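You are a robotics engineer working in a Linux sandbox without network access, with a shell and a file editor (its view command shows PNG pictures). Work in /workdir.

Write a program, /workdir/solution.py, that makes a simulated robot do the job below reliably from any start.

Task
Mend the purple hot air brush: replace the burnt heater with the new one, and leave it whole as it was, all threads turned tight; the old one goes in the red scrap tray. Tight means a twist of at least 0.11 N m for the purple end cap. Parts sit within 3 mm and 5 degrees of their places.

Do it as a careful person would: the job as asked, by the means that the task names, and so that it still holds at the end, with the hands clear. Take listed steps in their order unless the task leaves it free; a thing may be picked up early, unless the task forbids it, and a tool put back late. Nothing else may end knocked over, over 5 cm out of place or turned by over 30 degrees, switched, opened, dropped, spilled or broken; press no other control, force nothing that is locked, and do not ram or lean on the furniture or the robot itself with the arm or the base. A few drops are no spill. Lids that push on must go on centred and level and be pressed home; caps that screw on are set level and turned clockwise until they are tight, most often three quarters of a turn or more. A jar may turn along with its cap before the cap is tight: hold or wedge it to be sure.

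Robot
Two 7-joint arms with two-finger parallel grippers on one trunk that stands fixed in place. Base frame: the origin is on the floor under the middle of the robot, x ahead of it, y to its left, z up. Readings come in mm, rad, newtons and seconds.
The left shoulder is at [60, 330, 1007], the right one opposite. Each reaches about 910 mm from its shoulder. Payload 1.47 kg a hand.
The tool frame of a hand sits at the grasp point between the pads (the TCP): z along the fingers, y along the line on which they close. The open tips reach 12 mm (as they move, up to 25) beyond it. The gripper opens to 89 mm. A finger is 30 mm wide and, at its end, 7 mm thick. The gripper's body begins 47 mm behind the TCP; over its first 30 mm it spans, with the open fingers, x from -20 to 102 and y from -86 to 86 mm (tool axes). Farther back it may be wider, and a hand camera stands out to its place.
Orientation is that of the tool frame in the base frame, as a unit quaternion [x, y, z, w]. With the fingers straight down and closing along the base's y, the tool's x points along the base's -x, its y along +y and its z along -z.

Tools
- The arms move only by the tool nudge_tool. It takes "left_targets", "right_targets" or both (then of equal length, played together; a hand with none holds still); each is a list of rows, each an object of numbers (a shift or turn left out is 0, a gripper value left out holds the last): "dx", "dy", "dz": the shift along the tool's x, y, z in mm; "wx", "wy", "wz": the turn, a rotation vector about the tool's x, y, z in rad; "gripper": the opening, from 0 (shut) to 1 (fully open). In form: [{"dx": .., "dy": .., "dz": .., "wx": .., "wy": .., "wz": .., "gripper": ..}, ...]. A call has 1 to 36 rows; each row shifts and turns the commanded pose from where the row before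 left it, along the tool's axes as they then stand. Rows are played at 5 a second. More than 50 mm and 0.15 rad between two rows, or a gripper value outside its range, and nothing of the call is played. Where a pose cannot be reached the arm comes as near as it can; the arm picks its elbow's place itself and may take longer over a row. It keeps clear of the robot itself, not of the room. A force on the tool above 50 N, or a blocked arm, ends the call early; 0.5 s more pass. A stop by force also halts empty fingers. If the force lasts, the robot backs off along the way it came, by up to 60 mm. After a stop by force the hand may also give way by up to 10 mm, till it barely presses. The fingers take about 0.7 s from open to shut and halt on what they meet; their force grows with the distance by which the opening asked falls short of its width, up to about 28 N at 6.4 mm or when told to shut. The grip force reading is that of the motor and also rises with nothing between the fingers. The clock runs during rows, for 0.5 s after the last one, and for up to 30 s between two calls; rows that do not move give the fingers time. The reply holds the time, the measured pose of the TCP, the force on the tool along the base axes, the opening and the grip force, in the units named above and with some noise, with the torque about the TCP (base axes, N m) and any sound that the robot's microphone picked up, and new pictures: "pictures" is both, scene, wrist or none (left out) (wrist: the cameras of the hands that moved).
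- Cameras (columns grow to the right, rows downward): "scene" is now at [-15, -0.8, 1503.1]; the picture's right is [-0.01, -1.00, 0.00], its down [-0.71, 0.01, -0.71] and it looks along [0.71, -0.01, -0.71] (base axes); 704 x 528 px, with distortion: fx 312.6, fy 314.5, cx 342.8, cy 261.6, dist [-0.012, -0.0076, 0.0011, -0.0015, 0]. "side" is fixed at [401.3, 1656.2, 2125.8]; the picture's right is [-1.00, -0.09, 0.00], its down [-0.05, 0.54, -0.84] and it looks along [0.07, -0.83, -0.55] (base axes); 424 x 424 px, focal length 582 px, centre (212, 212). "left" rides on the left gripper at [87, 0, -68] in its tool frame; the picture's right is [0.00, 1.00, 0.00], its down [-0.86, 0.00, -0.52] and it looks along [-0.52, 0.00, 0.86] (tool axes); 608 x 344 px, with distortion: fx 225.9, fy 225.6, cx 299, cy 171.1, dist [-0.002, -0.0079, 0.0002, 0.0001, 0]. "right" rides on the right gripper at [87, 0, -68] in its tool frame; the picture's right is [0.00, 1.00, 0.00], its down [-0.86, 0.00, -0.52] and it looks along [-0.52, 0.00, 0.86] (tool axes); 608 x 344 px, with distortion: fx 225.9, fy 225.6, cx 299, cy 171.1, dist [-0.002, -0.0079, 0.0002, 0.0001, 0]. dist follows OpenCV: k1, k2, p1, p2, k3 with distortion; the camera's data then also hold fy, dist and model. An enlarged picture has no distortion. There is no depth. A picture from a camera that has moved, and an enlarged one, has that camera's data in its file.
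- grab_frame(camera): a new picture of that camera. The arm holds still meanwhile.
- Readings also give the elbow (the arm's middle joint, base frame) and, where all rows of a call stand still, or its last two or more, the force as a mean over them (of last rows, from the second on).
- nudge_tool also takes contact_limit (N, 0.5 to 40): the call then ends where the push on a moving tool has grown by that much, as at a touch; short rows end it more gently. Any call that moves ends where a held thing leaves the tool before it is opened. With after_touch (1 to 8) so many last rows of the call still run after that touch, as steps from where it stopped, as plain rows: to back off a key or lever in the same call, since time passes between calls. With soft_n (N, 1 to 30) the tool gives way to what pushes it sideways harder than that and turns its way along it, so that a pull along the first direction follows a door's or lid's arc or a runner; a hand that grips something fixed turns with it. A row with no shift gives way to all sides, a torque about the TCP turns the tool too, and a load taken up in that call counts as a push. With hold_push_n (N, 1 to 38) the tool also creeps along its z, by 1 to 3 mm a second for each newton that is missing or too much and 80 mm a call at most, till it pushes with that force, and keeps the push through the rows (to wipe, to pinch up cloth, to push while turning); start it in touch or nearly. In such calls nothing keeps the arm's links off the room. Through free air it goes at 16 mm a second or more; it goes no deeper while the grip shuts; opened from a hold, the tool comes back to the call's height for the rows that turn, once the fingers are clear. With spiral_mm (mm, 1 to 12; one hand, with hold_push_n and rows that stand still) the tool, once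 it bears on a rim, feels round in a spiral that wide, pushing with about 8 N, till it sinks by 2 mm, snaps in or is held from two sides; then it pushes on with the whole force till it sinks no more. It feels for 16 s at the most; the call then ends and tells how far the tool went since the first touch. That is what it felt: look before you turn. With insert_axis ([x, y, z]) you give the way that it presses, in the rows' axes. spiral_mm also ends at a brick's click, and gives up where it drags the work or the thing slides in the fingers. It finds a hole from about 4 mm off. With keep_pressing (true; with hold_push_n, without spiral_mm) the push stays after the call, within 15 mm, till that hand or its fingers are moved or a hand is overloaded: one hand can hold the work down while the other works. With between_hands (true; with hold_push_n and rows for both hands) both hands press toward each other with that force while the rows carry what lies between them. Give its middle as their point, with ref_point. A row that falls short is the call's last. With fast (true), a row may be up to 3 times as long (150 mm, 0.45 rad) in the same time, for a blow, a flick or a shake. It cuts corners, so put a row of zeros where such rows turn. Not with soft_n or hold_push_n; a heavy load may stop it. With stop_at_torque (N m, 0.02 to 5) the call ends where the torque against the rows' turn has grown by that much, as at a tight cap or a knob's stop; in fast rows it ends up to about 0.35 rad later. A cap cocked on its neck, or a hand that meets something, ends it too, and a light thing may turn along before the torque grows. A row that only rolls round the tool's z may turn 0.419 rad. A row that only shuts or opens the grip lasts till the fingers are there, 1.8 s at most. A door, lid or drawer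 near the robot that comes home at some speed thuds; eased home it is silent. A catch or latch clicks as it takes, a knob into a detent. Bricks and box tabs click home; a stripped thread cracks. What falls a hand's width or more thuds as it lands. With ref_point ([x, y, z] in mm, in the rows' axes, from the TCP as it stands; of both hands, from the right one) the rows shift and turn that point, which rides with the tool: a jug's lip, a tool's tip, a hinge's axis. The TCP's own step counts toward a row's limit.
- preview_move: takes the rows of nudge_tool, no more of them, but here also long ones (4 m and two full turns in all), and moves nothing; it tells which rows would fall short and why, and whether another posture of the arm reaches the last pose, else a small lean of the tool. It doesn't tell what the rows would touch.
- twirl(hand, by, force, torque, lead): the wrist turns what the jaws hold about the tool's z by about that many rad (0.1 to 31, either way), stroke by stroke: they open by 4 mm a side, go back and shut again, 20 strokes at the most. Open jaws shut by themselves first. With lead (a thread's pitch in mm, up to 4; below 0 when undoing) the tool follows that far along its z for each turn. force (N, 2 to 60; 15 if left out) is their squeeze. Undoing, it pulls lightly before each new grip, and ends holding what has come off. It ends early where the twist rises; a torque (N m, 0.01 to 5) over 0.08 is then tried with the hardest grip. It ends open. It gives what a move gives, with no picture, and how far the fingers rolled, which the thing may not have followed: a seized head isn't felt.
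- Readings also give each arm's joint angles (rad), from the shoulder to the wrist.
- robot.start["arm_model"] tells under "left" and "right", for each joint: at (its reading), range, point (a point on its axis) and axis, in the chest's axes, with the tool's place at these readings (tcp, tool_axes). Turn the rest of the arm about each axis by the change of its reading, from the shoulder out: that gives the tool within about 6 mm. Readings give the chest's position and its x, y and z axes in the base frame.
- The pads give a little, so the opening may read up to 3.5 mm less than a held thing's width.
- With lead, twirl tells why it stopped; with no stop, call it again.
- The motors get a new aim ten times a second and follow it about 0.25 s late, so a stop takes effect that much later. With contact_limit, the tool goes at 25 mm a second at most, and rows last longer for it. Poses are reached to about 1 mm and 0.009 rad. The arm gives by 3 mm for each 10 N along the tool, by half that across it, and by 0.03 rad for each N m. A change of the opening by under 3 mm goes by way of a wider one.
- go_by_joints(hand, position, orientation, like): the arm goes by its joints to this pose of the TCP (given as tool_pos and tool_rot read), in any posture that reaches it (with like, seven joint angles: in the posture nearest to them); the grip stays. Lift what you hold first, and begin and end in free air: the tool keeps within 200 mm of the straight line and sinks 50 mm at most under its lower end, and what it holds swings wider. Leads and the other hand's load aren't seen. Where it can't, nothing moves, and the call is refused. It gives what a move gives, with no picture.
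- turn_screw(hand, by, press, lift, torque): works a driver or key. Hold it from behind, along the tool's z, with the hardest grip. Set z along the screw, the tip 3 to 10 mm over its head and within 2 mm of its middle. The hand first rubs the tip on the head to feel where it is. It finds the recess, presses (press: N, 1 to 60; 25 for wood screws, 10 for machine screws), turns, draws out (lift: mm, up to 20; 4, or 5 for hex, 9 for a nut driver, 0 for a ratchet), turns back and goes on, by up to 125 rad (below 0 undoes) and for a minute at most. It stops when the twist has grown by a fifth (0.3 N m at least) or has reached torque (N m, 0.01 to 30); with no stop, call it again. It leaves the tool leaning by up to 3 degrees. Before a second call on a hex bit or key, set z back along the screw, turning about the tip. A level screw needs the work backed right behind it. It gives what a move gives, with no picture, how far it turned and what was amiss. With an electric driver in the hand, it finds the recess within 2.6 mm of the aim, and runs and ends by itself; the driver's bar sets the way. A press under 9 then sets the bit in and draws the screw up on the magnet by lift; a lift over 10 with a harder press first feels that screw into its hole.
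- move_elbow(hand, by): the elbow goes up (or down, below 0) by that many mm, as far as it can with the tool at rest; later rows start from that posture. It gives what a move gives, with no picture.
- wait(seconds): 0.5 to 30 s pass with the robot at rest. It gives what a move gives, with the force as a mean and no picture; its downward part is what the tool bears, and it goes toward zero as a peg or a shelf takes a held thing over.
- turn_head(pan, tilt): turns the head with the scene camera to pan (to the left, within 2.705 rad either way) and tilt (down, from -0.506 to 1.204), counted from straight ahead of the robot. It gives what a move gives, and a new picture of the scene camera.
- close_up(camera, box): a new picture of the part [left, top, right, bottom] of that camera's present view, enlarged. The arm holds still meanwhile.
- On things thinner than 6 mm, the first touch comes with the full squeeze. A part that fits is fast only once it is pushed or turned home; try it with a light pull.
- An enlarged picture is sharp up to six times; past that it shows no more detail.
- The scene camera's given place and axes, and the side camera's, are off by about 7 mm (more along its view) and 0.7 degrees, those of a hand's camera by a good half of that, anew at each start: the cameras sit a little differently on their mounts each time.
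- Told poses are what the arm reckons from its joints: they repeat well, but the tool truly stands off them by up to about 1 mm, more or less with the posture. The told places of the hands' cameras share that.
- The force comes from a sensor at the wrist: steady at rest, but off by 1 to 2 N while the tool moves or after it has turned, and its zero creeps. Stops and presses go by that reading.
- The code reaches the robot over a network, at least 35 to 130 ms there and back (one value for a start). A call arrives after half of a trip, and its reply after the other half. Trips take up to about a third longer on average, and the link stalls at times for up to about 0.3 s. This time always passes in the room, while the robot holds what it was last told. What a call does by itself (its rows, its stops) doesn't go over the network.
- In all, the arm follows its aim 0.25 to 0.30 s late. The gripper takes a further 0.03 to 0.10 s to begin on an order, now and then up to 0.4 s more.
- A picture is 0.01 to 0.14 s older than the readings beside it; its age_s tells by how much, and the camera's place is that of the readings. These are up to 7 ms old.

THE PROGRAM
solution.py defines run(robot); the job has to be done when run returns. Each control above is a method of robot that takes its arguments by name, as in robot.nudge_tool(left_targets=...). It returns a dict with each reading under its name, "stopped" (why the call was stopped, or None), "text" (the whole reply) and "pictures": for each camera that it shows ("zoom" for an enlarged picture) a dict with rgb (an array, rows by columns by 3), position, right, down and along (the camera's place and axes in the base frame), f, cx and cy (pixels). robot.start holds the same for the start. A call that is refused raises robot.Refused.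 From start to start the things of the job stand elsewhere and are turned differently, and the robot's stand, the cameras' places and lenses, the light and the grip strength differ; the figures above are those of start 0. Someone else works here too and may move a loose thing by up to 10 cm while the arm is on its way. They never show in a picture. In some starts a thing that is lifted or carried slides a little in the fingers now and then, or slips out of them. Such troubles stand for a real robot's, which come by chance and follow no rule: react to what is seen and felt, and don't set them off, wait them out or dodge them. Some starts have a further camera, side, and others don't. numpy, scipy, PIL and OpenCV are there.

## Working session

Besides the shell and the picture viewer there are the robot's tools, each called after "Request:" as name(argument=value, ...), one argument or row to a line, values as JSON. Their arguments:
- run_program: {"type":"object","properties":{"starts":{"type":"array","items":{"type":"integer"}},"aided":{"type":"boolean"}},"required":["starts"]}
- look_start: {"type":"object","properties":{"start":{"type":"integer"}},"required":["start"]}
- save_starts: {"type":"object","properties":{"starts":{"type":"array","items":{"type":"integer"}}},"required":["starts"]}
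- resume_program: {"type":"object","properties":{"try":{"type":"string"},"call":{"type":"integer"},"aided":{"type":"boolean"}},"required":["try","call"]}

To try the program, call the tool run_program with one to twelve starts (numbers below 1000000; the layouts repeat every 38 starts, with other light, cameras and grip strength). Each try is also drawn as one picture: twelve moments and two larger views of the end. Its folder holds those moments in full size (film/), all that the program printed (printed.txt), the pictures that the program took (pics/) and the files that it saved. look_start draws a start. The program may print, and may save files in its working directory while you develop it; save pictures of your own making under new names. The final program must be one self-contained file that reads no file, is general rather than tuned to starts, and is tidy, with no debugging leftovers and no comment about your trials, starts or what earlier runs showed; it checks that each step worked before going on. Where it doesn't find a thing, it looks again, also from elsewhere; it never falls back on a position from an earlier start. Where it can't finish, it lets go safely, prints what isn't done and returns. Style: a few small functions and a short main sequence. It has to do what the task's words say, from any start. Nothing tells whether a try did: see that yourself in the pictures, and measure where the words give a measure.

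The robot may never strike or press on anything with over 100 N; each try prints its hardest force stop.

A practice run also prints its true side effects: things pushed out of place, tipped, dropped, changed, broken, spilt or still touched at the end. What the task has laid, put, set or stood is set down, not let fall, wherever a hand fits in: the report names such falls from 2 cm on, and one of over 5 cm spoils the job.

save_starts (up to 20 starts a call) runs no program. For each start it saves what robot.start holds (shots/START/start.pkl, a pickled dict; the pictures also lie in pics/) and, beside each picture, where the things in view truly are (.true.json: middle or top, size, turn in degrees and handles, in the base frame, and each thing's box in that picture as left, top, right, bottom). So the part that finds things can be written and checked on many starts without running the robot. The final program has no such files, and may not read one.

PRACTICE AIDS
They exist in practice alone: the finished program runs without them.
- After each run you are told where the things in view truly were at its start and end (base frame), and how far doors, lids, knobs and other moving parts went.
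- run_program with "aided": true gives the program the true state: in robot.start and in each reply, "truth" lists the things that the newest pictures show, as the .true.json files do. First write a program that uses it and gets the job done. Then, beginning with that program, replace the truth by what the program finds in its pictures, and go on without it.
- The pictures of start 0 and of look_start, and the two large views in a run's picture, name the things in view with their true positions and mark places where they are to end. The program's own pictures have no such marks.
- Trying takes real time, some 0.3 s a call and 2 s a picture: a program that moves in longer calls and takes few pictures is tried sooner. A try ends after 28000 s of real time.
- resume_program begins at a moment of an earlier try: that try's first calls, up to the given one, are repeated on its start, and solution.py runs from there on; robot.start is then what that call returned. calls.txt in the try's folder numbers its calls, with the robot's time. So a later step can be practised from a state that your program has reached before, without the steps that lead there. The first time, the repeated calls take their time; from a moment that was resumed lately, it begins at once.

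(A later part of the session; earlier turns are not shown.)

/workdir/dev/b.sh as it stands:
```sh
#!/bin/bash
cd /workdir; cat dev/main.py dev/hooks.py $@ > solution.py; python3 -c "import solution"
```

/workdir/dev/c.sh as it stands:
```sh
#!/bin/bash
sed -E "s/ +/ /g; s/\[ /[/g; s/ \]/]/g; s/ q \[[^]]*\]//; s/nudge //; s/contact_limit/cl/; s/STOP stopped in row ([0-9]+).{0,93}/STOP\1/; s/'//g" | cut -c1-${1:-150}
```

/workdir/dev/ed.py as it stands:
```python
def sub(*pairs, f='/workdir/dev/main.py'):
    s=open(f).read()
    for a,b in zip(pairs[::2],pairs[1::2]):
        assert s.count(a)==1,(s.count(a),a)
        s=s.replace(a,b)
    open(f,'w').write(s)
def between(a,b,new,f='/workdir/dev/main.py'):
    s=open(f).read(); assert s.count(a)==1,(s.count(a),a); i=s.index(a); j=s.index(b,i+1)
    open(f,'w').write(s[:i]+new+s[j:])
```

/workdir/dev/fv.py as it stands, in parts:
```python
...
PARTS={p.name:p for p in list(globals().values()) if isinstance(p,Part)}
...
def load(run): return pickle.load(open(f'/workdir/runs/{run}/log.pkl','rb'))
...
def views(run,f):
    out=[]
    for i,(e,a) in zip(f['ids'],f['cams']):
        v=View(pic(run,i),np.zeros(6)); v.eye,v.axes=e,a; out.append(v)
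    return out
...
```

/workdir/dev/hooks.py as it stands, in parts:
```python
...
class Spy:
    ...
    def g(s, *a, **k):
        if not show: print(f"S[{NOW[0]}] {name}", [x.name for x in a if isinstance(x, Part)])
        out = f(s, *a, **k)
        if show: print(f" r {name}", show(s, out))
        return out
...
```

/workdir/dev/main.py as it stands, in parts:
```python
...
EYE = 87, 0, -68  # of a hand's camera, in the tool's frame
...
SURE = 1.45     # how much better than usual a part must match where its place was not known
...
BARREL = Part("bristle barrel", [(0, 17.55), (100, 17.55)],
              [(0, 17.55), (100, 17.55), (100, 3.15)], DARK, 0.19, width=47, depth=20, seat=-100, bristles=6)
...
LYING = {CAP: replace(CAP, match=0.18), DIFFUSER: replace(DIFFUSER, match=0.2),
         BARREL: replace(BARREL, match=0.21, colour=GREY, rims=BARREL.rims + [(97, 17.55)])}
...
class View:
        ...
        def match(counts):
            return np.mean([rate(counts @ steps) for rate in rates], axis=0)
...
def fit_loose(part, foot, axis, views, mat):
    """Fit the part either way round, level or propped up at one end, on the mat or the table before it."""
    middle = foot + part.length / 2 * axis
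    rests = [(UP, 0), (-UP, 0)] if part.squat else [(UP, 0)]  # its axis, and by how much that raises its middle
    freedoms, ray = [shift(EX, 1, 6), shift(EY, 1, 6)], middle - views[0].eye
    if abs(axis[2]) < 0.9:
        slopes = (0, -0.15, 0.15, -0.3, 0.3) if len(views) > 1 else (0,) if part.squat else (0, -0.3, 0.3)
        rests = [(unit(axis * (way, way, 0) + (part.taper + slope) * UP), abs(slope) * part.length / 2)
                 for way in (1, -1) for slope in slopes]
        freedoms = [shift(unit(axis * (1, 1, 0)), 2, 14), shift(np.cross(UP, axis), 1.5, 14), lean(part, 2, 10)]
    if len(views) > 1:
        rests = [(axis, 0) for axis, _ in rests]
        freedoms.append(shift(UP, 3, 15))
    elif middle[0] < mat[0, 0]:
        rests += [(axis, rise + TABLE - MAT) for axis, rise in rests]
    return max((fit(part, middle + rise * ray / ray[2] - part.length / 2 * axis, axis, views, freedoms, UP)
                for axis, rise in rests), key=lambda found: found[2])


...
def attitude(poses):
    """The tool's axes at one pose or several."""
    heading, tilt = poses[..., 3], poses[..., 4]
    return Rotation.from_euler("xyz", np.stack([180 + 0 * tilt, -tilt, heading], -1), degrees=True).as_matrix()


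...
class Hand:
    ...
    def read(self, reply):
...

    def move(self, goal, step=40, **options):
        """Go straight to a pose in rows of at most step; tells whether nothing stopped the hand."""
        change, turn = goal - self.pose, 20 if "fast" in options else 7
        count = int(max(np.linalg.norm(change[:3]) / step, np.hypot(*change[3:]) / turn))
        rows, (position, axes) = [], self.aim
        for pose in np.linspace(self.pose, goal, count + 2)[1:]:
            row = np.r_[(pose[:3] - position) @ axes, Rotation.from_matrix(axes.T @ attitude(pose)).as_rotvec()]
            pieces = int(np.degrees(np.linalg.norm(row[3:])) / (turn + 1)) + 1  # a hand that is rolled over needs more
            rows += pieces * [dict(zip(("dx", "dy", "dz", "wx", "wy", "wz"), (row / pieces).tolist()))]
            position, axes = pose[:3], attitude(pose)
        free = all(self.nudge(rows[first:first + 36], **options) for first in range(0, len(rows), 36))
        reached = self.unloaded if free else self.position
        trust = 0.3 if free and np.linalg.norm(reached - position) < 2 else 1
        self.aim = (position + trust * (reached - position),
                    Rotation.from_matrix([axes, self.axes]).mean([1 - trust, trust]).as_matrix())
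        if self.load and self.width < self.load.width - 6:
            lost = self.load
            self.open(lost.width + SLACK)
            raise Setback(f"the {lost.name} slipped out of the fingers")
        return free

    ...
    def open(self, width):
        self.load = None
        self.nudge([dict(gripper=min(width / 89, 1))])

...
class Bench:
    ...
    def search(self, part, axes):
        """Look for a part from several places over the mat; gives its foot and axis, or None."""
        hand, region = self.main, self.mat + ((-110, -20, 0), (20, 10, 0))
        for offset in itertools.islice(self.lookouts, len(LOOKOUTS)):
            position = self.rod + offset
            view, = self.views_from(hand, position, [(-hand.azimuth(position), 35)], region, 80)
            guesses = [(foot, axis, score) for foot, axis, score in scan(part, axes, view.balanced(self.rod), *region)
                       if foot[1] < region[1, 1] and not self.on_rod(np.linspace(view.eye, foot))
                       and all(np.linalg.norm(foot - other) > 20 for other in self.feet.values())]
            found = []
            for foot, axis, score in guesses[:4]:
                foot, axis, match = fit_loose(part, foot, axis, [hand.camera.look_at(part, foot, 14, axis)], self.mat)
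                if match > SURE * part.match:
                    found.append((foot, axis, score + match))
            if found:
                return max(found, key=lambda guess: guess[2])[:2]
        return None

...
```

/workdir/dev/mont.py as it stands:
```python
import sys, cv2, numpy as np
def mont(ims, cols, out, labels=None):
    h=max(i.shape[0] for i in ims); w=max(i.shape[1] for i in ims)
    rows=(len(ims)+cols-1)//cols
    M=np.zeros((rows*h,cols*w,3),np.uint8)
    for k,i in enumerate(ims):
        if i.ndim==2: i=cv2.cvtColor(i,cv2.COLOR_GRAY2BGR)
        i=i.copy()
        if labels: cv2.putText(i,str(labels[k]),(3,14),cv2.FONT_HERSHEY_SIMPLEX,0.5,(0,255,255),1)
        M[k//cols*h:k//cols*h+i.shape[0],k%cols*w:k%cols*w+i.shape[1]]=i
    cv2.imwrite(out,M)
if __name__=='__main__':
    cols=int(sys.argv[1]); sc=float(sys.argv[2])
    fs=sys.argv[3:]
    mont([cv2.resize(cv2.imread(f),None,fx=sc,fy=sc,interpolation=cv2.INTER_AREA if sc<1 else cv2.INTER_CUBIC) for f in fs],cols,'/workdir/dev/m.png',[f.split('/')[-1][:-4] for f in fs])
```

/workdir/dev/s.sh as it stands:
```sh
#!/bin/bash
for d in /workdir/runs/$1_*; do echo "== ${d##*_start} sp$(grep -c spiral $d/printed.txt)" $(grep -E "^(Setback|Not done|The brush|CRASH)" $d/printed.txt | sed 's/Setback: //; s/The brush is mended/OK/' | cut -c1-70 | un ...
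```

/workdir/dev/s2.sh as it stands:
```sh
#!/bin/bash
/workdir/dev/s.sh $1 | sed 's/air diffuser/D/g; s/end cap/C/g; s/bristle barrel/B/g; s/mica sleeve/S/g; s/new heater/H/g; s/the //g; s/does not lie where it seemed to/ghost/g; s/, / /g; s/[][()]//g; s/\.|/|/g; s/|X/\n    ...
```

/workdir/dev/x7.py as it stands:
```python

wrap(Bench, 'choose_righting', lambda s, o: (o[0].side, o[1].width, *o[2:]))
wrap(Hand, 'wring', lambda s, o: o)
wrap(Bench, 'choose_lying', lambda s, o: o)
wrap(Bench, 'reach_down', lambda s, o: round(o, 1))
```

View /workdir/dev/m.png

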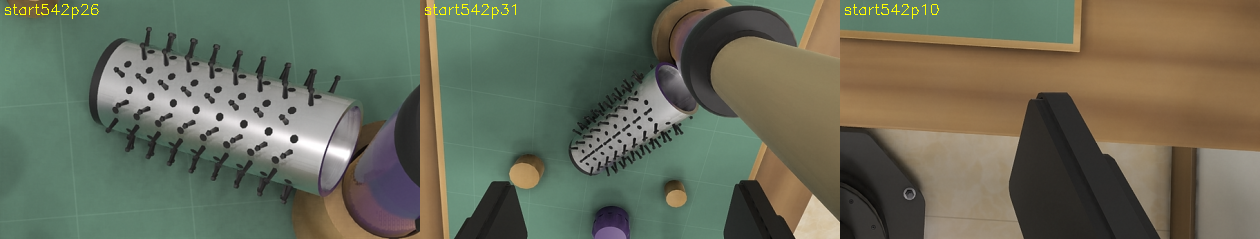

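```bash
cd /workdir/dev; python3 - <<'E'
from ed import *
sub('''        slopes = (0, -0.15, 0.15, -0.3, 0.3) if len(views) > 1 else (0,) if part.squat else (0, -0.3, 0.3)
''','''        slopes = np.linspace(-0.45, 0.45, 7) if len(views) > 1 else [0] if part.squat else [-0.35, 0, 0.35]
''',
'''abs(slope) * part.length / 2)''','''abs(slope) * part.length / 2.5)''',
'''    def move(self, goal, step=40, **options):
''','''    def hides(self, point):
        """Whether a finger stands between the hand's camera and the point."""
        x, y, z = np.linspace(EYE, (point - self.position) @ self.axes).T
        outward = abs(y) - self.width / 2
        return ((abs(x) < 15) & (z < 12) & (outward > 0) & (outward < 14 - 0.6 * z)).any()

    def move(self, goal, step=40, **options):
''',
'''                       and all(np.linalg.norm(foot - other) > 20 for other in self.feet.values())]
''','''                       and not hand.hides(foot + part.length / 2 * axis)
                       and all(np.linalg.norm(foot - other) > 20 for other in self.feet.values())]
''')
E
cat > t32.py <<'E'
from fv import *
import main, re, types
run='041_start542'; L=load(run)
part=LYING[BARREL]; mat=np.array([[435,-200,762],[700,380,762.]])
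for k in (62,71,83):
    f=L['fits'][k]; vs=views(run,f)
    first=min(i for i,g in enumerate(L['fits']) if g['ids']==f['ids']); g=L['fits'][first]
    o=fit_loose(part,g['foot'],g['axis'],vs,mat); print(k,f['ids'],o,o[0]+50*o[1]-(556,153,801))
# finger ghosts in all logs
import glob,collections
n=collections.Counter()
for fn in sorted(glob.glob('/workdir/runs/03[3-9]_*/printed.txt'))+['/workdir/runs/041_start542/printed.txt']:
    pose=None; step=None
    for l in open(fn):
        if l.startswith('S['): step=l.split()[1]
        m=re.match(r'  m\[.*?\] . \w+ n\d+ .*?\[(.*?)\] F',l)
        if m: pose=np.array(m[1].split(),float)
        m=re.match(r' f\d+ (.*?) .\[\d+\] k3 \[(.*?)\] d .* s (\S+) err \[(.*?)\]',l)
        if m and step=='search':
            foot=np.array(m[2].split(),float); err=np.linalg.norm(np.array(m[4].split(),float))
            h=types.SimpleNamespace(position=pose[:3],axes=attitude(pose),width=80)
            p=PARTS[m[1]]; p=LYING.get(p,p)
            if float(m[3])>SURE*p.match: n[m[1],'true' if err<20 else 'ghost',bool(Hand.hides(h,foot))]+=1
for k in sorted(n): print(k,n[k])
h=types.SimpleNamespace(position=np.array([401.6,-26.3,1057.1]),axes=attitude(np.array([0,0,0,3.9,35.1])),width=80)
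for x in range(440,300,-10): print(x,''.join('#' if Hand.hides(h,np.array([x,y,785.])) else '*' if (x,y)==(380,-170) else '.' for y in range(300,-340,-10)))
E
python3 t32.py
```

```text
62 [26] (array([538.41, 108.92, 816.02]), array([ 0.4 ,  0.86, -0.33]), np.float64(0.3013962185002341)) [ 2.33 -1.3  -1.5 ]
71 [27] (array([533.26, 111.57, 816.02]), array([ 0.47,  0.82, -0.33]), np.float64(0.3946154747959763)) [ 0.94 -0.6  -1.5 ]
83 [31, 32] (array([530.94, 117.06, 814.4 ]), array([ 0.5 ,  0.76, -0.41]), np.float64(0.3920216712252651)) [-0.07  2.19 -7.12]
('air diffuser', 'ghost', False) 30
('air diffuser', 'true', False) 388
('bristle barrel', 'ghost', False) 106
('bristle barrel', 'ghost', True) 37
('bristle barrel', 'true', False) 587
('end cap', 'ghost', False) 94
('end cap', 'true', False) 321
('mica sleeve', 'ghost', False) 5
('mica sleeve', 'true', False) 695
('new heater', 'ghost', False) 3
('new heater', 'true', False) 190
440 ................................................................
430 ................................................................
420 ................................................................
410 ................................................................
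400 ................................................................
390 ...............................................###..............
380 ...............................................###..#...........
370 .................##............................######...........
360 .................##............................#######..........
350 ..............#####............................##########.......
340 ..............######...........................###########......
330 .............########.........................############......
320 ..........###########..........................###############..
310 ..........###########..........................###############..
```

```bash
cd /workdir; cp dev/main.py dev/main_v12.py; awk 'length>120' dev/main.py; dev/b.sh dev/x7.py
```

```text
(no output)
```

Request:
run_program(
  starts=[542,570,571,573,575,577,579,581,583,585,587,589],
  aided=true,
)

```text
start 542: the program ran to its end; ended at 967 s after 512 calls; force stops 0; side effects: none; picture: runs/042_start542/film.png
truly, at the start (base frame, mm): bristle barrel middle [520.0, 90.0, 924.0], turned -90.0 degrees; new heater middle [363.0, -8.0, 759.0], turned -73.0 degrees; purple end cap middle [520.0, 90.0, 987.0], turned -90.0 degrees; scrap top [625.0, -130.0, 766.0], turned -90.0 degrees; purple brush handle middle [519.0, 90.0, 872.0], turned -90.0 degrees
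truly, at the end (base frame, mm): bristle barrel middle [521.0, 90.0, 931.0], turned -89.0 degrees; new heater middle [521.0, 91.0, 919.0], turned 169.0 degrees; purple end cap middle [521.0, 91.0, 993.0], turned 22.0 degrees; burnt heater middle [624.0, -131.0, 804.0], turned 160.0 degrees; scrap top [625.0, -130.0, 766.0], turned -90.0 degrees; brush leaflet middle [618.0, -470.0, 883.0], turned -103.0 degrees

start 570: the program ran to its end; ended at 786 s after 437 calls; force stops 0; side effects: none; picture: runs/042_start570/film.png
truly, at the start (base frame, mm): bristle barrel middle [570.0, 90.0, 924.0], turned -90.0 degrees; new heater middle [644.0, 48.0, 800.0], turned 112.0 degrees; purple end cap middle [570.0, 90.0, 987.0], turned -90.0 degrees; scrap top [675.0, -130.0, 766.0], turned -90.0 degrees; purple brush handle middle [569.0, 90.0, 872.0], turned -90.0 degrees
truly, at the end (base frame, mm): bristle barrel middle [569.0, 90.0, 931.0], turned -91.0 degrees; new heater middle [570.0, 90.0, 919.0], turned 2.0 degrees; purple end cap middle [570.0, 91.0, 993.0], turned 24.0 degrees; burnt heater middle [677.0, -134.0, 804.0], turned 165.0 degrees; scrap top [674.0, -130.0, 766.0], turned -90.0 degrees

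start 571: the program ran to its end; ended at 801 s after 440 calls; force stops 0; side effects: none; picture: runs/042_start571/film.png
truly, at the start (base frame, mm): bristle barrel middle [620.0, 140.0, 924.0], turned -90.0 degrees; new heater middle [557.0, 11.0, 800.0], turned 168.0 degrees; purple end cap middle [620.0, 140.0, 987.0], turned -90.0 degrees; scrap top [725.0, -80.0, 766.0], turned -90.0 degrees
truly, at the end (base frame, mm): bristle barrel middle [619.0, 139.0, 930.0], turned -87.0 degrees; new heater middle [620.0, 140.0, 919.0], turned 162.0 degrees; purple end cap middle [619.0, 139.0, 993.0], turned 28.0 degrees; burnt heater middle [730.0, -87.0, 804.0], turned 175.0 degrees; scrap top [725.0, -80.0, 766.0], turned -90.0 degrees; brush leaflet middle [665.0, -446.0, 883.0], turned -71.0 degrees

start 573: the program ran to its end; ended at 977 s after 528 calls; force stops 0; side effects: none; picture: runs/042_start573/film.png
truly, at the start (base frame, mm): bristle barrel middle [620.0, 40.0, 924.0], turned -90.0 degrees; new heater middle [604.0, -32.0, 800.0], turned -106.0 degrees; purple end cap middle [620.0, 40.0, 987.0], turned -90.0 degrees; scrap top [725.0, -180.0, 766.0], turned -90.0 degrees
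truly, at the end (base frame, mm): bristle barrel middle [618.0, 43.0, 931.0], turned -88.0 degrees; new heater middle [618.0, 42.0, 919.0], turned -150.0 degrees; purple end cap middle [618.0, 43.0, 994.0], turned -114.0 degrees; burnt heater middle [726.0, -176.0, 804.0], turned 171.0 degrees; scrap top [725.0, -180.0, 766.0], turned -90.0 degrees

start 575: the program ran to its end; ended at 784 s after 418 calls; force stops 0; side effects: none; picture: runs/042_start575/film.png
truly, at the start (base frame, mm): bristle barrel middle [570.0, 140.0, 924.0], turned -90.0 degrees; new heater middle [619.0, 209.0, 800.0], turned -84.0 degrees; purple end cap middle [570.0, 140.0, 987.0], turned -90.0 degrees; scrap top [602.0, -42.0, 766.0], turned -155.0 degrees
truly, at the end (base frame, mm): bristle barrel middle [569.0, 141.0, 931.0], turned -91.0 degrees; new heater middle [570.0, 141.0, 919.0], turned -50.0 degrees; purple end cap middle [570.0, 142.0, 993.0], turned 27.0 degrees; burnt heater middle [606.0, -42.0, 804.0], turned 180.0 degrees; scrap top [602.0, -42.0, 766.0], turned -155.0 degrees; brush leaflet middle [618.0, -410.0, 883.0], turned -75.0 degrees

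start 577: the program ran to its end; ended at 742 s after 414 calls; force stops 0; side effects: none; picture: runs/042_start577/film.png
truly, at the start (base frame, mm): bristle barrel middle [570.0, 90.0, 924.0], turned -90.0 degrees; new heater middle [495.0, 146.0, 800.0], turned 102.0 degrees; purple end cap middle [570.0, 90.0, 987.0], turned -90.0 degrees; scrap top [624.0, -101.0, 766.0], turned 92.0 degrees; purple brush handle middle [569.0, 90.0, 872.0], turned -90.0 degrees
truly, at the end (base frame, mm): bristle barrel middle [568.0, 89.0, 930.0], turned -87.0 degrees; new heater middle [569.0, 89.0, 919.0], turned 101.0 degrees; purple end cap middle [569.0, 89.0, 993.0], turned 26.0 degrees; burnt heater middle [626.0, -101.0, 804.0], turned -179.0 degrees; scrap top [624.0, -101.0, 766.0], turned 92.0 degrees; brush leaflet middle [620.0, -468.0, 883.0], turned -76.0 degrees

start 579: the program ran to its end; ended at 798 s after 452 calls; force stops 0; side effects: none; picture: runs/042_start579/film.png
truly, at the start (base frame, mm): bristle barrel middle [570.0, 140.0, 924.0], turned -90.0 degrees; new heater middle [579.0, -75.0, 800.0], turned -23.0 degrees; purple end cap middle [570.0, 140.0, 987.0], turned -90.0 degrees; scrap top [675.0, -80.0, 766.0], turned -90.0 degrees
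truly, at the end (base frame, mm): bristle barrel middle [570.0, 140.0, 931.0], turned -91.0 degrees; new heater middle [569.0, 140.0, 919.0], turned -24.0 degrees; purple end cap middle [569.0, 140.0, 993.0], turned 37.0 degrees; burnt heater middle [677.0, -82.0, 804.0], turned 170.0 degrees; scrap top [675.0, -80.0, 766.0], turned -90.0 degrees; brush leaflet middle [656.0, -392.0, 883.0], turned -92.0 degrees

start 581: the program ran to its end; ended at 790 s after 443 calls; force stops 0; side effects: none; picture: runs/042_start581/film.png
truly, at the start (base frame, mm): bristle barrel middle [670.0, 190.0, 924.0], turned -90.0 degrees; new heater middle [667.0, 258.0, 800.0], turned -45.0 degrees; purple end cap middle [670.0, 190.0, 987.0], turned -90.0 degrees; scrap top [775.0, -30.0, 766.0], turned -90.0 degrees
truly, at the end (base frame, mm): bristle barrel middle [669.0, 189.0, 931.0], turned -91.0 degrees; new heater middle [670.0, 189.0, 919.0], turned -15.0 degrees; purple end cap middle [670.0, 189.0, 993.0], turned 28.0 degrees; burnt heater middle [775.0, -36.0, 804.0], turned -170.0 degrees; scrap top [775.0, -30.0, 766.0], turned -90.0 degrees

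start 583: the program ran to its end; ended at 782 s after 418 calls; force stops 0; side effects: none; picture: runs/042_start583/film.png
truly, at the start (base frame, mm): bristle barrel middle [670.0, 90.0, 924.0], turned -90.0 degrees; new heater middle [717.0, 37.0, 800.0], turned -121.0 degrees; purple end cap middle [670.0, 90.0, 987.0], turned -90.0 degrees; scrap top [687.0, -125.0, 766.0], turned 131.0 degrees
truly, at the end (base frame, mm): bristle barrel middle [673.0, 90.0, 931.0], turned -89.0 degrees; new heater middle [672.0, 90.0, 919.0], turned 160.0 degrees; purple end cap middle [673.0, 90.0, 993.0], turned 31.0 degrees; burnt heater middle [682.0, -125.0, 804.0], turned -155.0 degrees; scrap top [687.0, -125.0, 766.0], turned 131.0 degrees

start 585: the program ran to its end; ended at 783 s after 422 calls; force stops 0; side effects: none; picture: runs/042_start585/film.png
truly, at the start (base frame, mm): bristle barrel middle [670.0, 140.0, 924.0], turned -90.0 degrees; new heater middle [597.0, 107.0, 800.0], turned 95.0 degrees; purple end cap middle [670.0, 140.0, 987.0], turned -90.0 degrees; scrap top [726.0, -54.0, 766.0], turned 159.0 degrees
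truly, at the end (base frame, mm): bristle barrel middle [666.0, 142.0, 931.0], turned -91.0 degrees; new heater middle [667.0, 141.0, 919.0], turned 94.0 degrees; purple end cap middle [665.0, 141.0, 993.0], turned 25.0 degrees; burnt heater middle [721.0, -50.0, 804.0], turned -165.0 degrees; scrap top [725.0, -54.0, 766.0], turned 159.0 degrees

start 587: the program ran to its end; ended at 764 s after 428 calls; force stops 0; side effects: none; picture: runs/042_start587/film.png
truly, at the start (base frame, mm): bristle barrel middle [620.0, 140.0, 924.0], turned -90.0 degrees; new heater middle [676.0, 143.0, 800.0], turned -58.0 degrees; purple end cap middle [620.0, 140.0, 987.0], turned -90.0 degrees; scrap top [623.0, -61.0, 766.0], turned -79.0 degrees
truly, at the end (base frame, mm): bristle barrel middle [622.0, 141.0, 931.0], turned -81.0 degrees; new heater middle [622.0, 140.0, 919.0], turned -125.0 degrees; purple end cap middle [623.0, 140.0, 993.0], turned 27.0 degrees; burnt heater middle [626.0, -68.0, 804.0], turned 165.0 degrees; scrap top [623.0, -61.0, 766.0], turned -79.0 degrees

start 589: the program ran to its end; ended at 776 s after 425 calls; force stops 0; side effects: none; picture: runs/042_start589/film.png
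truly, at the start (base frame, mm): bristle barrel middle [620.0, 140.0, 924.0], turned -90.0 degrees; new heater middle [680.0, 79.0, 800.0], turned -32.0 degrees; purple end cap middle [620.0, 140.0, 987.0], turned -90.0 degrees; scrap top [725.0, -80.0, 766.0], turned -90.0 degrees
truly, at the end (base frame, mm): bristle barrel middle [619.0, 139.0, 930.0], turned -91.0 degrees; new heater middle [619.0, 140.0, 919.0], turned -118.0 degrees; purple end cap middle [619.0, 140.0, 993.0], turned 22.0 degrees; burnt heater middle [730.0, -80.0, 804.0], turned 170.0 degrees; scrap top [725.0, -80.0, 766.0], turned -90.0 degrees; brush leaflet middle [671.0, -457.0, 883.0], turned -100.0 degrees
```

```bash
cd /workdir; dev/s2.sh 042; cat > dev/t33.py <<'E'
import re,glob,sys,numpy as np,collections
R=collections.defaultdict(list)
for fn in sorted(sum((glob.glob(f'/workdir/runs/{r}_*/printed.txt') for r in sys.argv[1:]),[])):
    L=open(fn).read().split('\n')
    pat=r' f(\d+) (.*?) .\[\d+\] k%d \[(.*?)\] d \[(.*?)\] lean (\S+) s (\S+) err \[(.*?)\]'
    for a,b in zip(L,L[1:]):
        A,B=re.match(pat%2,a),re.match(pat%4,b)
        if A and B:
            slid=float(B[6])>float(A[6])+0.1; C=B if slid else A
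            e=np.array(C[7].split(),float); z=float(A[3].split()[2])
            R[A[2],z>960].append((slid,np.linalg.norm(e[:2]),abs(e[2]),float(B[6])-float(A[6])))
            if slid or np.linalg.norm(e)>4: print(fn[14:26],A[1],A[2],round(z),'kept',A[6],A[7],'slid',B[6],B[7],slid)
for k in sorted(R): v=np.array(R[k]); print(k,len(v),int(v[:,0].sum()),v[:,1:].max(0).round(2))
E
python3 dev/t33.py 042; grep -h "r wring" runs/042_*/printed.txt | awk '{printf "%.2f ", $3}'
```

```text
== 542 sp0 B slipped out of fingers|C is not where it should be|OK|
== 570 sp0 C is not where it should be|OK|
== 571 sp0 D slipped out of fingers|OK|
== 573 sp0 2 C slipped out of fingers|OK|
== 575 sp0 OK|
== 577 sp0 OK|
== 579 sp0 left hand was stopped on its way|C is not where it should be|OK|
== 581 sp0 D slipped out of fingers|OK|
== 583 sp0 OK|
== 585 sp0 OK|
== 587 sp1 OK|
== 589 sp0 OK|
042_start571 42 burnt heater 1005 kept 0.46 -0.3 -0.9 -1.9 slid 0.58  0.2 -0.3  0.5 True
042_start573 72 bristle barrel 1008 kept 0.25  3.3 -2.   5.  slid 0.33  2.7 -0.7  1.3 False
042_start573 74 bristle barrel 895 kept 0.30  3.6 -1.5  5.1 slid 0.40  5.4 -2.6  2.3 False
042_start573 76 bristle barrel 885 kept 0.32  4.7 -1.3  5.1 slid 0.42  4.6 -2.3  2.3 False
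042_start573 101 end cap 871 kept 0.40  1.  -0.4  0.1 slid 0.62 -0.6  0.4 -0.6 True
042_start589 41 burnt heater 1005 kept 0.47 -1.5  1.3 -2.9 slid 0.63 -0.8  1.7 -0.2 True
('air diffuser', False) 12 0 [1.78 2.1  0.05]
('air diffuser', True) 24 0 [2.02 2.6  0.08]
('bristle barrel', False) 16 0 [4.88 5.1  0.1 ]
('bristle barrel', True) 24 0 [3.86 5.   0.08]
('burnt heater', False) 12 0 [1.49 2.   0.08]
('burnt heater', True) 12 2 [1.88 1.9  0.16]
('end cap', False) 13 1 [1.25 1.   0.22]
('end cap', True) 24 0 [1.5  2.3  0.06]
('mica sleeve', False) 13 0 [1.75 1.6  0.03]
('mica sleeve', True) 24 0 [2.12 1.7  0.05]
('new heater', False) 1 0 [2.94 1.2  0.06]
('new heater', True) 13 0 [2.22 3.4  0.07]
0.00 0.31 0.01 0.19 0.00 0.18 0.01 0.28 0.19 0.21 0.01 0.22 0.24 0.20 0.23 0.00 0.21 0.00 0.26 
```

```bash
cd /workdir; grep -B9 -A1 "slipped out" runs/042_start542/printed.txt | dev/c.sh 150; echo; grep -B7 -A1 "stopped on its way" runs/042_start579/printed.txt | dev/c.sh 150;  grep -B3 "cap is not where" runs/042_start579/printed.txt | dev/c.sh 150
```

```text
 f143 bristle barrel l[94] k2 [623.2 317.5 762.] d [-0.2 0.3 0.] lean 0.0 s 0.40 err [-0.8 0.5 0.] tilt 0 yaw -90.0
 m[707.1] l n1 {cl: 6} [624.4 317.5 841.9 -27.6 19.9] F [0.1 0.1 -0.1] Tz 0.0 w 63.2 
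 m[708.9] l n1 [624.5 317.5 842.2 -27.6 20.2] F [-0.2 -0.2 2.4] Tz -0.01 w 47.7 
 m[710.6] l n5 {cl: 12} [623.8 317.6 849.8 -27.6 20.2] F [-0.2 0. -0.6] Tz 0.01 w 47.7 
 m[711.5] l n1 {cl: 12} [623.7 317.6 849.6 -27.6 20.2] F [0. -0.1 -0.8] Tz 0.01 w 47.7 
 r lift True
S[711.5] thread []
 m[713.7] l n7 [623.8 317.3 940.9 -27.6 20.3] F [0.3 0. 0.2] Tz 0.01 w 0.0 STOP7
 m[715.0] l n1 [624. 317.2 940.8 -27.6 20.3] F [0.2 0.1 0.1] Tz 0.01 w 63.2 
Setback: the bristle barrel slipped out of the fingers.
 m[717.7] l n10 [319.4 429.8 1119.5 -0.3 10.4] F [0.2 -0.1 -0.1] Tz 0.0 w 63.2 

 r choose_grasp (left, array([532.2, 331.7, 790. , -20.4, 0.]))
 m[614.2] l n1 [570.4 140.6 1050.7 39.6 -0.] F [0. 0.1 0.] Tz 0.01 w 50.0 
 m[617.4] l n2 [554.5 164.1 1048.9 32.5 0.7] F [0. -0.2 -0.1] Tz 0.0 w 50.0 
 m[619.2] l n6 [548. 297. 946.7 -6.5 0.2] F [0.2 -0.1 0.1] Tz 0.02 w 50.0 
 m[620.2] l n2 [531.9 332.2 895. -20.5 -0.1] F [0. 0.2 0.2] Tz 0.01 w 50.0 
 f76 end cap l[82] k2 [532.4 331.7 762.] d [0.1 -0. 0.] lean 0.0 s 0.37 err [0.4 -0.3 0.5] tilt 0 yaw 45.0
 m[626.1] l n27 {cl: 6} [532.1 331.2 802.1 -20.3 -0.1] F [-0.6 -0.1 0.4] Tz 0.01 w 50.0 STOP26 
Setback: the left hand was stopped on its way.
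 m[628.1] l n7 [532.4 331.7 895.4 -20.4 -0.] F [-0.2 -0.2 -0.1] Tz 0.0 w 50.0 
 m[647.1] l n4 [551.5 262.3 989.2 25.7 0.1] F [0. -0.2 -0.2] Tz 0.01 w 50.0 
 m[649.1] l n7 [532.1 332. 894.8 -20.5 -0.] F [0.2 0.1 -0.1] Tz 0.0 w 50.0 
 f78 end cap l[85] k2 [535. 337.1 762.] d [2.7 5.4 0.] lean 0.0 s 0.03 err [-16. -41.9 0.5] tilt 0 yaw 60.0
Setback: the end cap is not where it should be.
```

Request:
run_program(
  starts=[590,591,592,593,594,595,596,597,572,574,576,578],
  aided=true,
)

```text
start 590: the program ran to its end; ended at 756 s after 418 calls; force stops 0; side effects: none; picture: runs/043_start590/film.png
truly, at the start (base frame, mm): bristle barrel middle [520.0, -10.0, 924.0], turned -90.0 degrees; new heater middle [457.0, -59.0, 800.0], turned 36.0 degrees; purple end cap middle [520.0, -10.0, 987.0], turned -90.0 degrees; scrap top [454.0, -220.0, 766.0], turned 20.0 degrees; purple brush handle middle [519.0, -10.0, 872.0], turned -90.0 degrees
truly, at the end (base frame, mm): bristle barrel middle [519.0, -10.0, 930.0], turned -90.0 degrees; new heater middle [520.0, -10.0, 919.0], turned 56.0 degrees; purple end cap middle [520.0, -10.0, 993.0], turned 28.0 degrees; burnt heater middle [458.0, -219.0, 804.0], turned -105.0 degrees; scrap top [454.0, -220.0, 766.0], turned 20.0 degrees; red scrap tray middle [454.0, -220.0, 777.0], turned 20.0 degrees; wooden linen sorter middle [575.0, 485.0, 766.0], turned -90.0 degrees

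start 591: the program ran to its end; ended at 825 s after 455 calls; force stops 0; side effects: none; picture: runs/043_start591/film.png
truly, at the start (base frame, mm): bristle barrel middle [620.0, 140.0, 924.0], turned -90.0 degrees; new heater middle [533.0, 17.0, 800.0], turned 41.0 degrees; purple end cap middle [620.0, 140.0, 987.0], turned -90.0 degrees; scrap top [725.0, -80.0, 766.0], turned -90.0 degrees
truly, at the end (base frame, mm): bristle barrel middle [621.0, 139.0, 931.0], turned -90.0 degrees; new heater middle [620.0, 140.0, 919.0], turned 40.0 degrees; purple end cap middle [620.0, 140.0, 993.0], turned 27.0 degrees; burnt heater middle [731.0, -80.0, 804.0], turned 175.0 degrees; scrap top [725.0, -80.0, 766.0], turned -90.0 degrees

start 592: the program ran to its end; ended at 769 s after 414 calls; force stops 0; side effects: none; picture: runs/043_start592/film.png
truly, at the start (base frame, mm): bristle barrel middle [520.0, 190.0, 924.0], turned -90.0 degrees; new heater middle [594.0, 170.0, 800.0], turned 54.0 degrees; purple end cap middle [520.0, 190.0, 987.0], turned -90.0 degrees; scrap top [625.0, -30.0, 766.0], turned -90.0 degrees
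truly, at the end (base frame, mm): bristle barrel middle [519.0, 191.0, 931.0], turned -91.0 degrees; new heater middle [520.0, 191.0, 919.0], turned 173.0 degrees; purple end cap middle [520.0, 191.0, 993.0], turned 29.0 degrees; burnt heater middle [627.0, -26.0, 804.0], turned 160.0 degrees; scrap top [625.0, -30.0, 766.0], turned -90.0 degrees; purple brush handle middle [519.0, 190.0, 879.0], turned -90.0 degrees; brush leaflet middle [636.0, -343.0, 883.0], turned -94.0 degrees

start 593: the program ran to its end; ended at 718 s after 406 calls; force stops 0; side effects: none; picture: runs/043_start593/film.png
truly, at the start (base frame, mm): bristle barrel middle [520.0, 140.0, 924.0], turned -90.0 degrees; new heater middle [452.0, -40.0, 800.0], turned -112.0 degrees; purple end cap middle [520.0, 140.0, 987.0], turned -90.0 degrees; scrap top [577.0, 14.0, 766.0], turned -168.0 degrees; purple brush handle middle [519.0, 140.0, 872.0], turned -90.0 degrees
truly, at the end (base frame, mm): bristle barrel middle [520.0, 141.0, 930.0], turned -91.0 degrees; new heater middle [520.0, 141.0, 919.0], turned -113.0 degrees; purple end cap middle [520.0, 142.0, 993.0], turned 22.0 degrees; burnt heater middle [575.0, 12.0, 804.0], turned -90.0 degrees; scrap top [577.0, 14.0, 766.0], turned -168.0 degrees; brush leaflet middle [545.0, -458.0, 883.0], turned -77.0 degrees

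start 594: the program ran to its end; ended at 770 s after 420 calls; force stops 0; side effects: none; picture: runs/043_start594/film.png
truly, at the start (base frame, mm): bristle barrel middle [620.0, 90.0, 924.0], turned -90.0 degrees; new heater middle [511.0, -70.0, 788.0], turned 146.0 degrees; purple end cap middle [620.0, 90.0, 987.0], turned -90.0 degrees; scrap top [725.0, -130.0, 766.0], turned -90.0 degrees
truly, at the end (base frame, mm): bristle barrel middle [619.0, 89.0, 931.0], turned -90.0 degrees; new heater middle [619.0, 89.0, 919.0], turned 145.0 degrees; purple end cap middle [619.0, 89.0, 993.0], turned 22.0 degrees; burnt heater middle [732.0, -131.0, 804.0], turned 175.0 degrees; scrap top [725.0, -130.0, 766.0], turned -90.0 degrees

start 595: the program ran to its end; ended at 772 s after 418 calls; force stops 0; side effects: none; picture: runs/043_start595/film.png
truly, at the start (base frame, mm): bristle barrel middle [620.0, 90.0, 924.0], turned -90.0 degrees; new heater middle [701.0, 141.0, 800.0], turned 119.0 degrees; purple end cap middle [620.0, 90.0, 987.0], turned -90.0 degrees; scrap top [687.0, -16.0, 766.0], turned 92.0 degrees; purple brush handle middle [619.0, 90.0, 872.0], turned -90.0 degrees
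truly, at the end (base frame, mm): bristle barrel middle [619.0, 89.0, 931.0], turned -90.0 degrees; new heater middle [620.0, 89.0, 919.0], turned 163.0 degrees; purple end cap middle [620.0, 89.0, 993.0], turned 24.0 degrees; burnt heater middle [688.0, -18.0, 804.0], turned -110.0 degrees; scrap top [687.0, -16.0, 766.0], turned 92.0 degrees; brush leaflet middle [668.0, -482.0, 883.0], turned -107.0 degrees

start 596: the program ran to its end; ended at 748 s after 422 calls; force stops 0; side effects: none; picture: runs/043_start596/film.png
truly, at the start (base frame, mm): bristle barrel middle [670.0, 140.0, 924.0], turned -90.0 degrees; new heater middle [635.0, 207.0, 800.0], turned 164.0 degrees; purple end cap middle [670.0, 140.0, 987.0], turned -90.0 degrees; scrap top [775.0, -80.0, 766.0], turned -90.0 degrees
truly, at the end (base frame, mm): bristle barrel middle [670.0, 140.0, 931.0], turned -91.0 degrees; new heater middle [670.0, 140.0, 919.0], turned 163.0 degrees; purple end cap middle [671.0, 141.0, 993.0], turned 28.0 degrees; burnt heater middle [778.0, -83.0, 804.0], turned -170.0 degrees; scrap top [775.0, -80.0, 766.0], turned -90.0 degrees

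start 597: the program ran to its end; ended at 777 s after 417 calls; force stops 0; side effects: none; picture: runs/043_start597/film.png
truly, at the start (base frame, mm): bristle barrel middle [520.0, 90.0, 924.0], turned -90.0 degrees; new heater middle [605.0, 32.0, 800.0], turned -30.0 degrees; purple end cap middle [520.0, 90.0, 987.0], turned -90.0 degrees; scrap top [625.0, -130.0, 766.0], turned -90.0 degrees; purple brush handle middle [519.0, 90.0, 872.0], turned -90.0 degrees
truly, at the end (base frame, mm): bristle barrel middle [519.0, 88.0, 931.0], turned -90.0 degrees; new heater middle [519.0, 89.0, 919.0], turned -115.0 degrees; purple end cap middle [519.0, 88.0, 993.0], turned 24.0 degrees; burnt heater middle [624.0, -131.0, 804.0], turned 174.0 degrees; scrap top [625.0, -130.0, 766.0], turned -90.0 degrees; brush leaflet middle [635.0, -488.0, 883.0], turned -91.0 degrees

start 572: the program ran to its end; ended at 761 s after 420 calls; force stops 0; side effects: none; picture: runs/043_start572/film.png
truly, at the start (base frame, mm): bristle barrel middle [620.0, 90.0, 924.0], turned -90.0 degrees; new heater middle [570.0, 8.0, 800.0], turned -144.0 degrees; purple end cap middle [620.0, 90.0, 987.0], turned -90.0 degrees; scrap top [671.0, -98.0, 766.0], turned -7.0 degrees; purple brush handle middle [619.0, 90.0, 872.0], turned -90.0 degrees
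truly, at the end (base frame, mm): bristle barrel middle [620.0, 89.0, 931.0], turned -90.0 degrees; new heater middle [620.0, 90.0, 919.0], turned -150.0 degrees; purple end cap middle [619.0, 90.0, 993.0], turned 21.0 degrees; burnt heater middle [672.0, -94.0, 804.0], turned -161.0 degrees; scrap top [671.0, -98.0, 766.0], turned -7.0 degrees; brush leaflet middle [655.0, -496.0, 883.0], turned -85.0 degrees

start 574: the program ran to its end; ended at 738 s after 419 calls; force stops 0; side effects: none; picture: runs/043_start574/film.png
truly, at the start (base frame, mm): bristle barrel middle [620.0, 140.0, 924.0], turned -90.0 degrees; new heater middle [588.0, -36.0, 800.0], turned -5.0 degrees; purple end cap middle [620.0, 140.0, 987.0], turned -90.0 degrees; scrap top [725.0, -80.0, 766.0], turned -90.0 degrees
truly, at the end (base frame, mm): bristle barrel middle [622.0, 140.0, 931.0], turned -90.0 degrees; new heater middle [621.0, 140.0, 919.0], turned -6.0 degrees; purple end cap middle [622.0, 140.0, 993.0], turned 25.0 degrees; burnt heater middle [724.0, -82.0, 804.0], turned 174.0 degrees; scrap top [725.0, -80.0, 766.0], turned -90.0 degrees; brush leaflet middle [661.0, -460.0, 883.0], turned -80.0 degrees

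start 576: the program ran to its end; ended at 771 s after 418 calls; force stops 0; side effects: none; picture: runs/043_start576/film.png
truly, at the start (base frame, mm): bristle barrel middle [570.0, 40.0, 924.0], turned -90.0 degrees; new heater middle [595.0, -29.0, 800.0], turned -136.0 degrees; purple end cap middle [570.0, 40.0, 987.0], turned -90.0 degrees; scrap top [580.0, -184.0, 766.0], turned 160.0 degrees; purple brush handle middle [569.0, 40.0, 872.0], turned -90.0 degrees
truly, at the end (base frame, mm): bristle barrel middle [569.0, 41.0, 931.0], turned -90.0 degrees; new heater middle [570.0, 40.0, 919.0], turned 148.0 degrees; purple end cap middle [570.0, 40.0, 993.0], turned 27.0 degrees; burnt heater middle [586.0, -185.0, 804.0], turned -170.0 degrees; scrap top [580.0, -184.0, 766.0], turned 160.0 degrees; brush leaflet middle [636.0, -503.0, 883.0], turned -87.0 degrees

start 578: the program ran to its end; ended at 790 s after 424 calls; force stops 0; side effects: none; picture: runs/043_start578/film.png
truly, at the start (base frame, mm): bristle barrel middle [570.0, 40.0, 924.0], turned -90.0 degrees; new heater middle [620.0, 9.0, 800.0], turned -170.0 degrees; purple end cap middle [570.0, 40.0, 987.0], turned -90.0 degrees; scrap top [675.0, -180.0, 766.0], turned -90.0 degrees; purple brush handle middle [569.0, 40.0, 872.0], turned -90.0 degrees
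truly, at the end (base frame, mm): bristle barrel middle [566.0, 40.0, 931.0], turned -92.0 degrees; new heater middle [567.0, 40.0, 919.0], turned 163.0 degrees; purple end cap middle [565.0, 40.0, 993.0], turned 24.0 degrees; burnt heater middle [674.0, -182.0, 804.0], turned 171.0 degrees; scrap top [675.0, -180.0, 766.0], turned -90.0 degrees
```

```bash
cd /workdir; dev/s2.sh 043; python3 dev/t33.py 043 | grep start; df -h /workdir | tail -1
```

```text
== 572 sp0 OK|
== 574 sp0 OK|
== 576 sp0 OK|
== 578 sp0 OK|
== 590 sp0 OK|
== 591 sp0 D slipped out of fingers|OK|
== 592 sp0 OK|
== 593 sp0 OK|
== 594 sp0 OK|
== 595 sp0 OK|
== 596 sp0 OK|
== 597 sp0 OK|
043_start572 43 burnt heater 1007 kept 0.51 -1.8 -0.6 -2.1 slid 0.63 -1.4 -0.3 -3.1 True
043_start578 43 burnt heater 869 kept 0.52 -0.4  1.4 -1.3 slid 0.64 -0.3  1.1 -2.3 True
043_start591 22 end cap 867 kept 0.34  2.9 -0.7  3.1 slid 0.55  0.5 -0.  -0.4 True
043_start591 83 end cap 1008 kept 0.30  3.3 -0.5  4.  slid 0.27 -9.6  5.6 -4.  False
043_start591 85 end cap 986 kept 0.36  6.  -2.1  3.6 slid 0.54  0.4  0.5 -1.  True
043_start596 42 burnt heater 1007 kept 0.53  0.  -0.1 -0.1 slid 0.65 -0.2 -0.4 -0.5 True
043_start597 41 burnt heater 1005 kept 0.53 -2.1  0.4 -0.6 slid 0.66 -1.5  1.  -0.6 True
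/dev/vda        252G  7.0G   75G   9% /
```

```bash
cd /workdir; for r in 042_start573 042_start570; do echo "== $r"; sed -n '/tighten_cap/,$p' runs/$r/printed.txt | grep -E "hold_push|^ f|wring|heard" | dev/c.sh 175 | sed 's/{hold_push_n: 4, stop_at_torque: 0.08}//'; done; sed -n '/tighten_cap/,$p' runs/042_start573/printed.txt | grep -B8 "r wring" | tail -9 | dev/c.sh 120; grep -ho "heard: [a-z, ]*" runs/04[23]_*/printed.txt | sort | uniq -c
```

```text
== 042_start573
 f120 end cap l[111] k3 [617.4 42.5 982.9] d [0.5 0. 0.1] lean 0.0 s 0.52 err [0.4 0.5 0.4] tilt 1 yaw -92.0
 m[900.9] l n36  [617. 42.7 1013.1 -141.5 -0.3] F [0.9 0. 3.4] Tz 0.05 w 34.4 
 m[902.2] l n3  [617.1 42.3 1013.1 -162.3 -0.1] F [0.3 0.2 3.4] Tz 0.07 w 34.4 
 f121 end cap l[112] k3 [617.5 42.5 982.4] d [0.6 0.1 -0.5] lean 0.0 s 0.56 err [-0.5 0.5 -0.1] tilt 1 yaw -2.0
 m[916.7] l n36  [617.7 41.7 1012. -141.8 -0.4] F [0.8 0. 3.1] Tz 0.05 w 34.4 
 m[918.1] l n3  [617.5 42. 1012. -162.6 -0.4] F [0.5 1.1 3.9] Tz 0.05 w 34.4 
 f122 end cap l[113] k3 [617.8 41.7 982.1] d [0.9 -0.8 -0.3] lean 0.0 s 0.57 err [-0.2 -0.3 0.6] tilt 1 yaw 88.0
 m[931.8] l n36  [616.4 42.5 1010.8 -141.2 0.3] F [-0.8 0. 3.9] Tz 0.06 w 34.4 
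 m[933.0] l n3  [616.7 42.7 1010.8 -162.1 0.3] F [-0.7 0.2 4.5] Tz 0.06 w 34.4 
 f123 end cap l[114] k3 [619.8 43.6 981.3] d [2.9 1.2 -0.8] lean 0.0 s 0.55 err [-0.2 -0.4 -0.2] tilt 1 yaw 177.0
 m[948.0] l n36  [616.1 42.5 1011.6 -141.5 -0.2] F [0.9 0.6 4.7] Tz 0.06 w 34.4 
 m[949.5] l n3  [615.7 42.6 1011.6 -159.5 0.] F [0.8 0.8 1.1] Tz -0.05 w 34.4 STOP3 
 r wring 0.010000000000000002
 f124 end cap l[115] k3 [616.7 42.9 980.9] d [-0.2 0.5 -0.4] lean 0.0 s 0.55 err [-0.3 -0.1 0.4] tilt 1 yaw -90.0
 m[960.4] l n36  [617. 42.4 1010.3 106.8 -0.2] F [0.4 0.4 0.3] Tz -0.06 w 34.4 STOP2 
 r wring 0.27999999999999997
== 042_start570
 f89 end cap l[94] k3 [568.8 89.6 981.4] d [0.4 -0.4 -0.5] lean 0.0 s 0.55 err [-0.2 -0.4 -1.1] tilt 0 yaw 41.0
 m[714.8] l n36  [569.1 89.5 1010.4 -139.4 -0.5] F [-0.1 0.4 5.] Tz 0.02 w 34.1 
 m[716.0] l n3  [568.9 89.4 1010.3 -160.2 -0.5] F [-0.2 0.4 4.3] Tz 0.04 w 34.1 
 f90 end cap l[95] k3 [568.6 89.9 980.9] d [0.2 -0.1 -0.5] lean 0.0 s 0.56 err [-0.4 0.9 -0.6] tilt 0 yaw 131.0
 m[730.0] l n36  [568.1 90.5 1009.7 -139.3 -0.3] F [-0.9 0.2 3.8] Tz 0.03 w 34.5 
 m[731.2] l n3  [568. 90.6 1009.7 -160.1 -0.] F [-0.2 0.8 4.9] Tz 0.04 w 34.5 
 f91 end cap l[96] k3 [569.6 92. 980.4] d [1.2 2. -0.6] lean 0.0 s 0.56 err [-0.4 1. -1.1] tilt 0 yaw -139.0
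 m[746.3] l n36  [567.7 88.7 1010.6 -139.8 -0.4] F [-0.5 0.6 3.5] Tz 0.02 w 34.1 
 m[747.5] l n3  [568. 88.7 1010.6 -160.7 0.1] F [-1.2 0.7 3.5] Tz 0.05 w 34.1 
 f92 end cap l[97] k3 [567. 89.4 980.1] d [-1.5 -0.6 -0.3] lean 0.0 s 0.56 err [-0. 0.4 -0.4] tilt 1 yaw -48.0
 m[761.5] l n36  [568.9 92. 1008.4 -139. -0.2] F [-0.6 -0.7 3.8] Tz 0.03 w 34.1 
 m[763.0] l n3  [569.3 92. 1008.2 -158.4 -0.3] F [-0.7 -0.6 -1.4] Tz 0.04 w 34.1 STOP3 
 r wring 0.01
 f93 end cap l[98] k3 [570.9 93.5 979.6] d [2.5 3.5 -0.5] lean 0.0 s 0.53 err [-0.1 1.5 -0.9] tilt 1 yaw 45.0
 m[773.2] l n36  [569. 89.5 1010.2 105.8 0.1] F [0.2 0.6 0.] Tz -0.1 w 34.1 STOP2 
 r wring 0.19
 m[960.4] l n36 {hold_push_n: 4, stop_at_torque: 0.08} [617. 42.4 1010.3 106.8 -0.2] F [0.4 0.4 0.3] Tz -0.06 w 34.4 STO
 m[961.5] l n1 [616.9 42.4 1010.2 106.8 -0.1] F [0. 0.3 0.2] Tz 0.01 w 50.4 
 m[963.1] l n1 [616.9 42.3 1010.4 106.8 -0.1] F [-0.1 0.2 0.3] Tz 0.02 w 34.4 
 m[964.0] l n1 [617. 42.4 1010.4 101.1 -0.1] F [0.2 0. -0.1] Tz 0.12 w 34.4 
 m[964.9] l n1 [617. 42.4 1010.4 95.5 -0.1] F [0.3 0.4 0.] Tz 0.16 w 34.4 
 m[965.9] l n1 [617.6 42.5 1010.5 89.5 -0.4] F [2.1 -1.1 -0.1] Tz 0.18 w 34.4 
 m[966.8] l n1 [617.7 42.5 1010.5 83.5 -0.3] F [1.8 0. 0.1] Tz 0.3 w 34.4 
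 m[967.8] l n1 [616.4 42.9 1010.5 83. -0.2] F [0. 0.3 0.1] Tz 0.02 w 50.4 
 r wring 0.27999999999999997
     24 heard: pop
     24 heard: snap
      2 heard: thud
```

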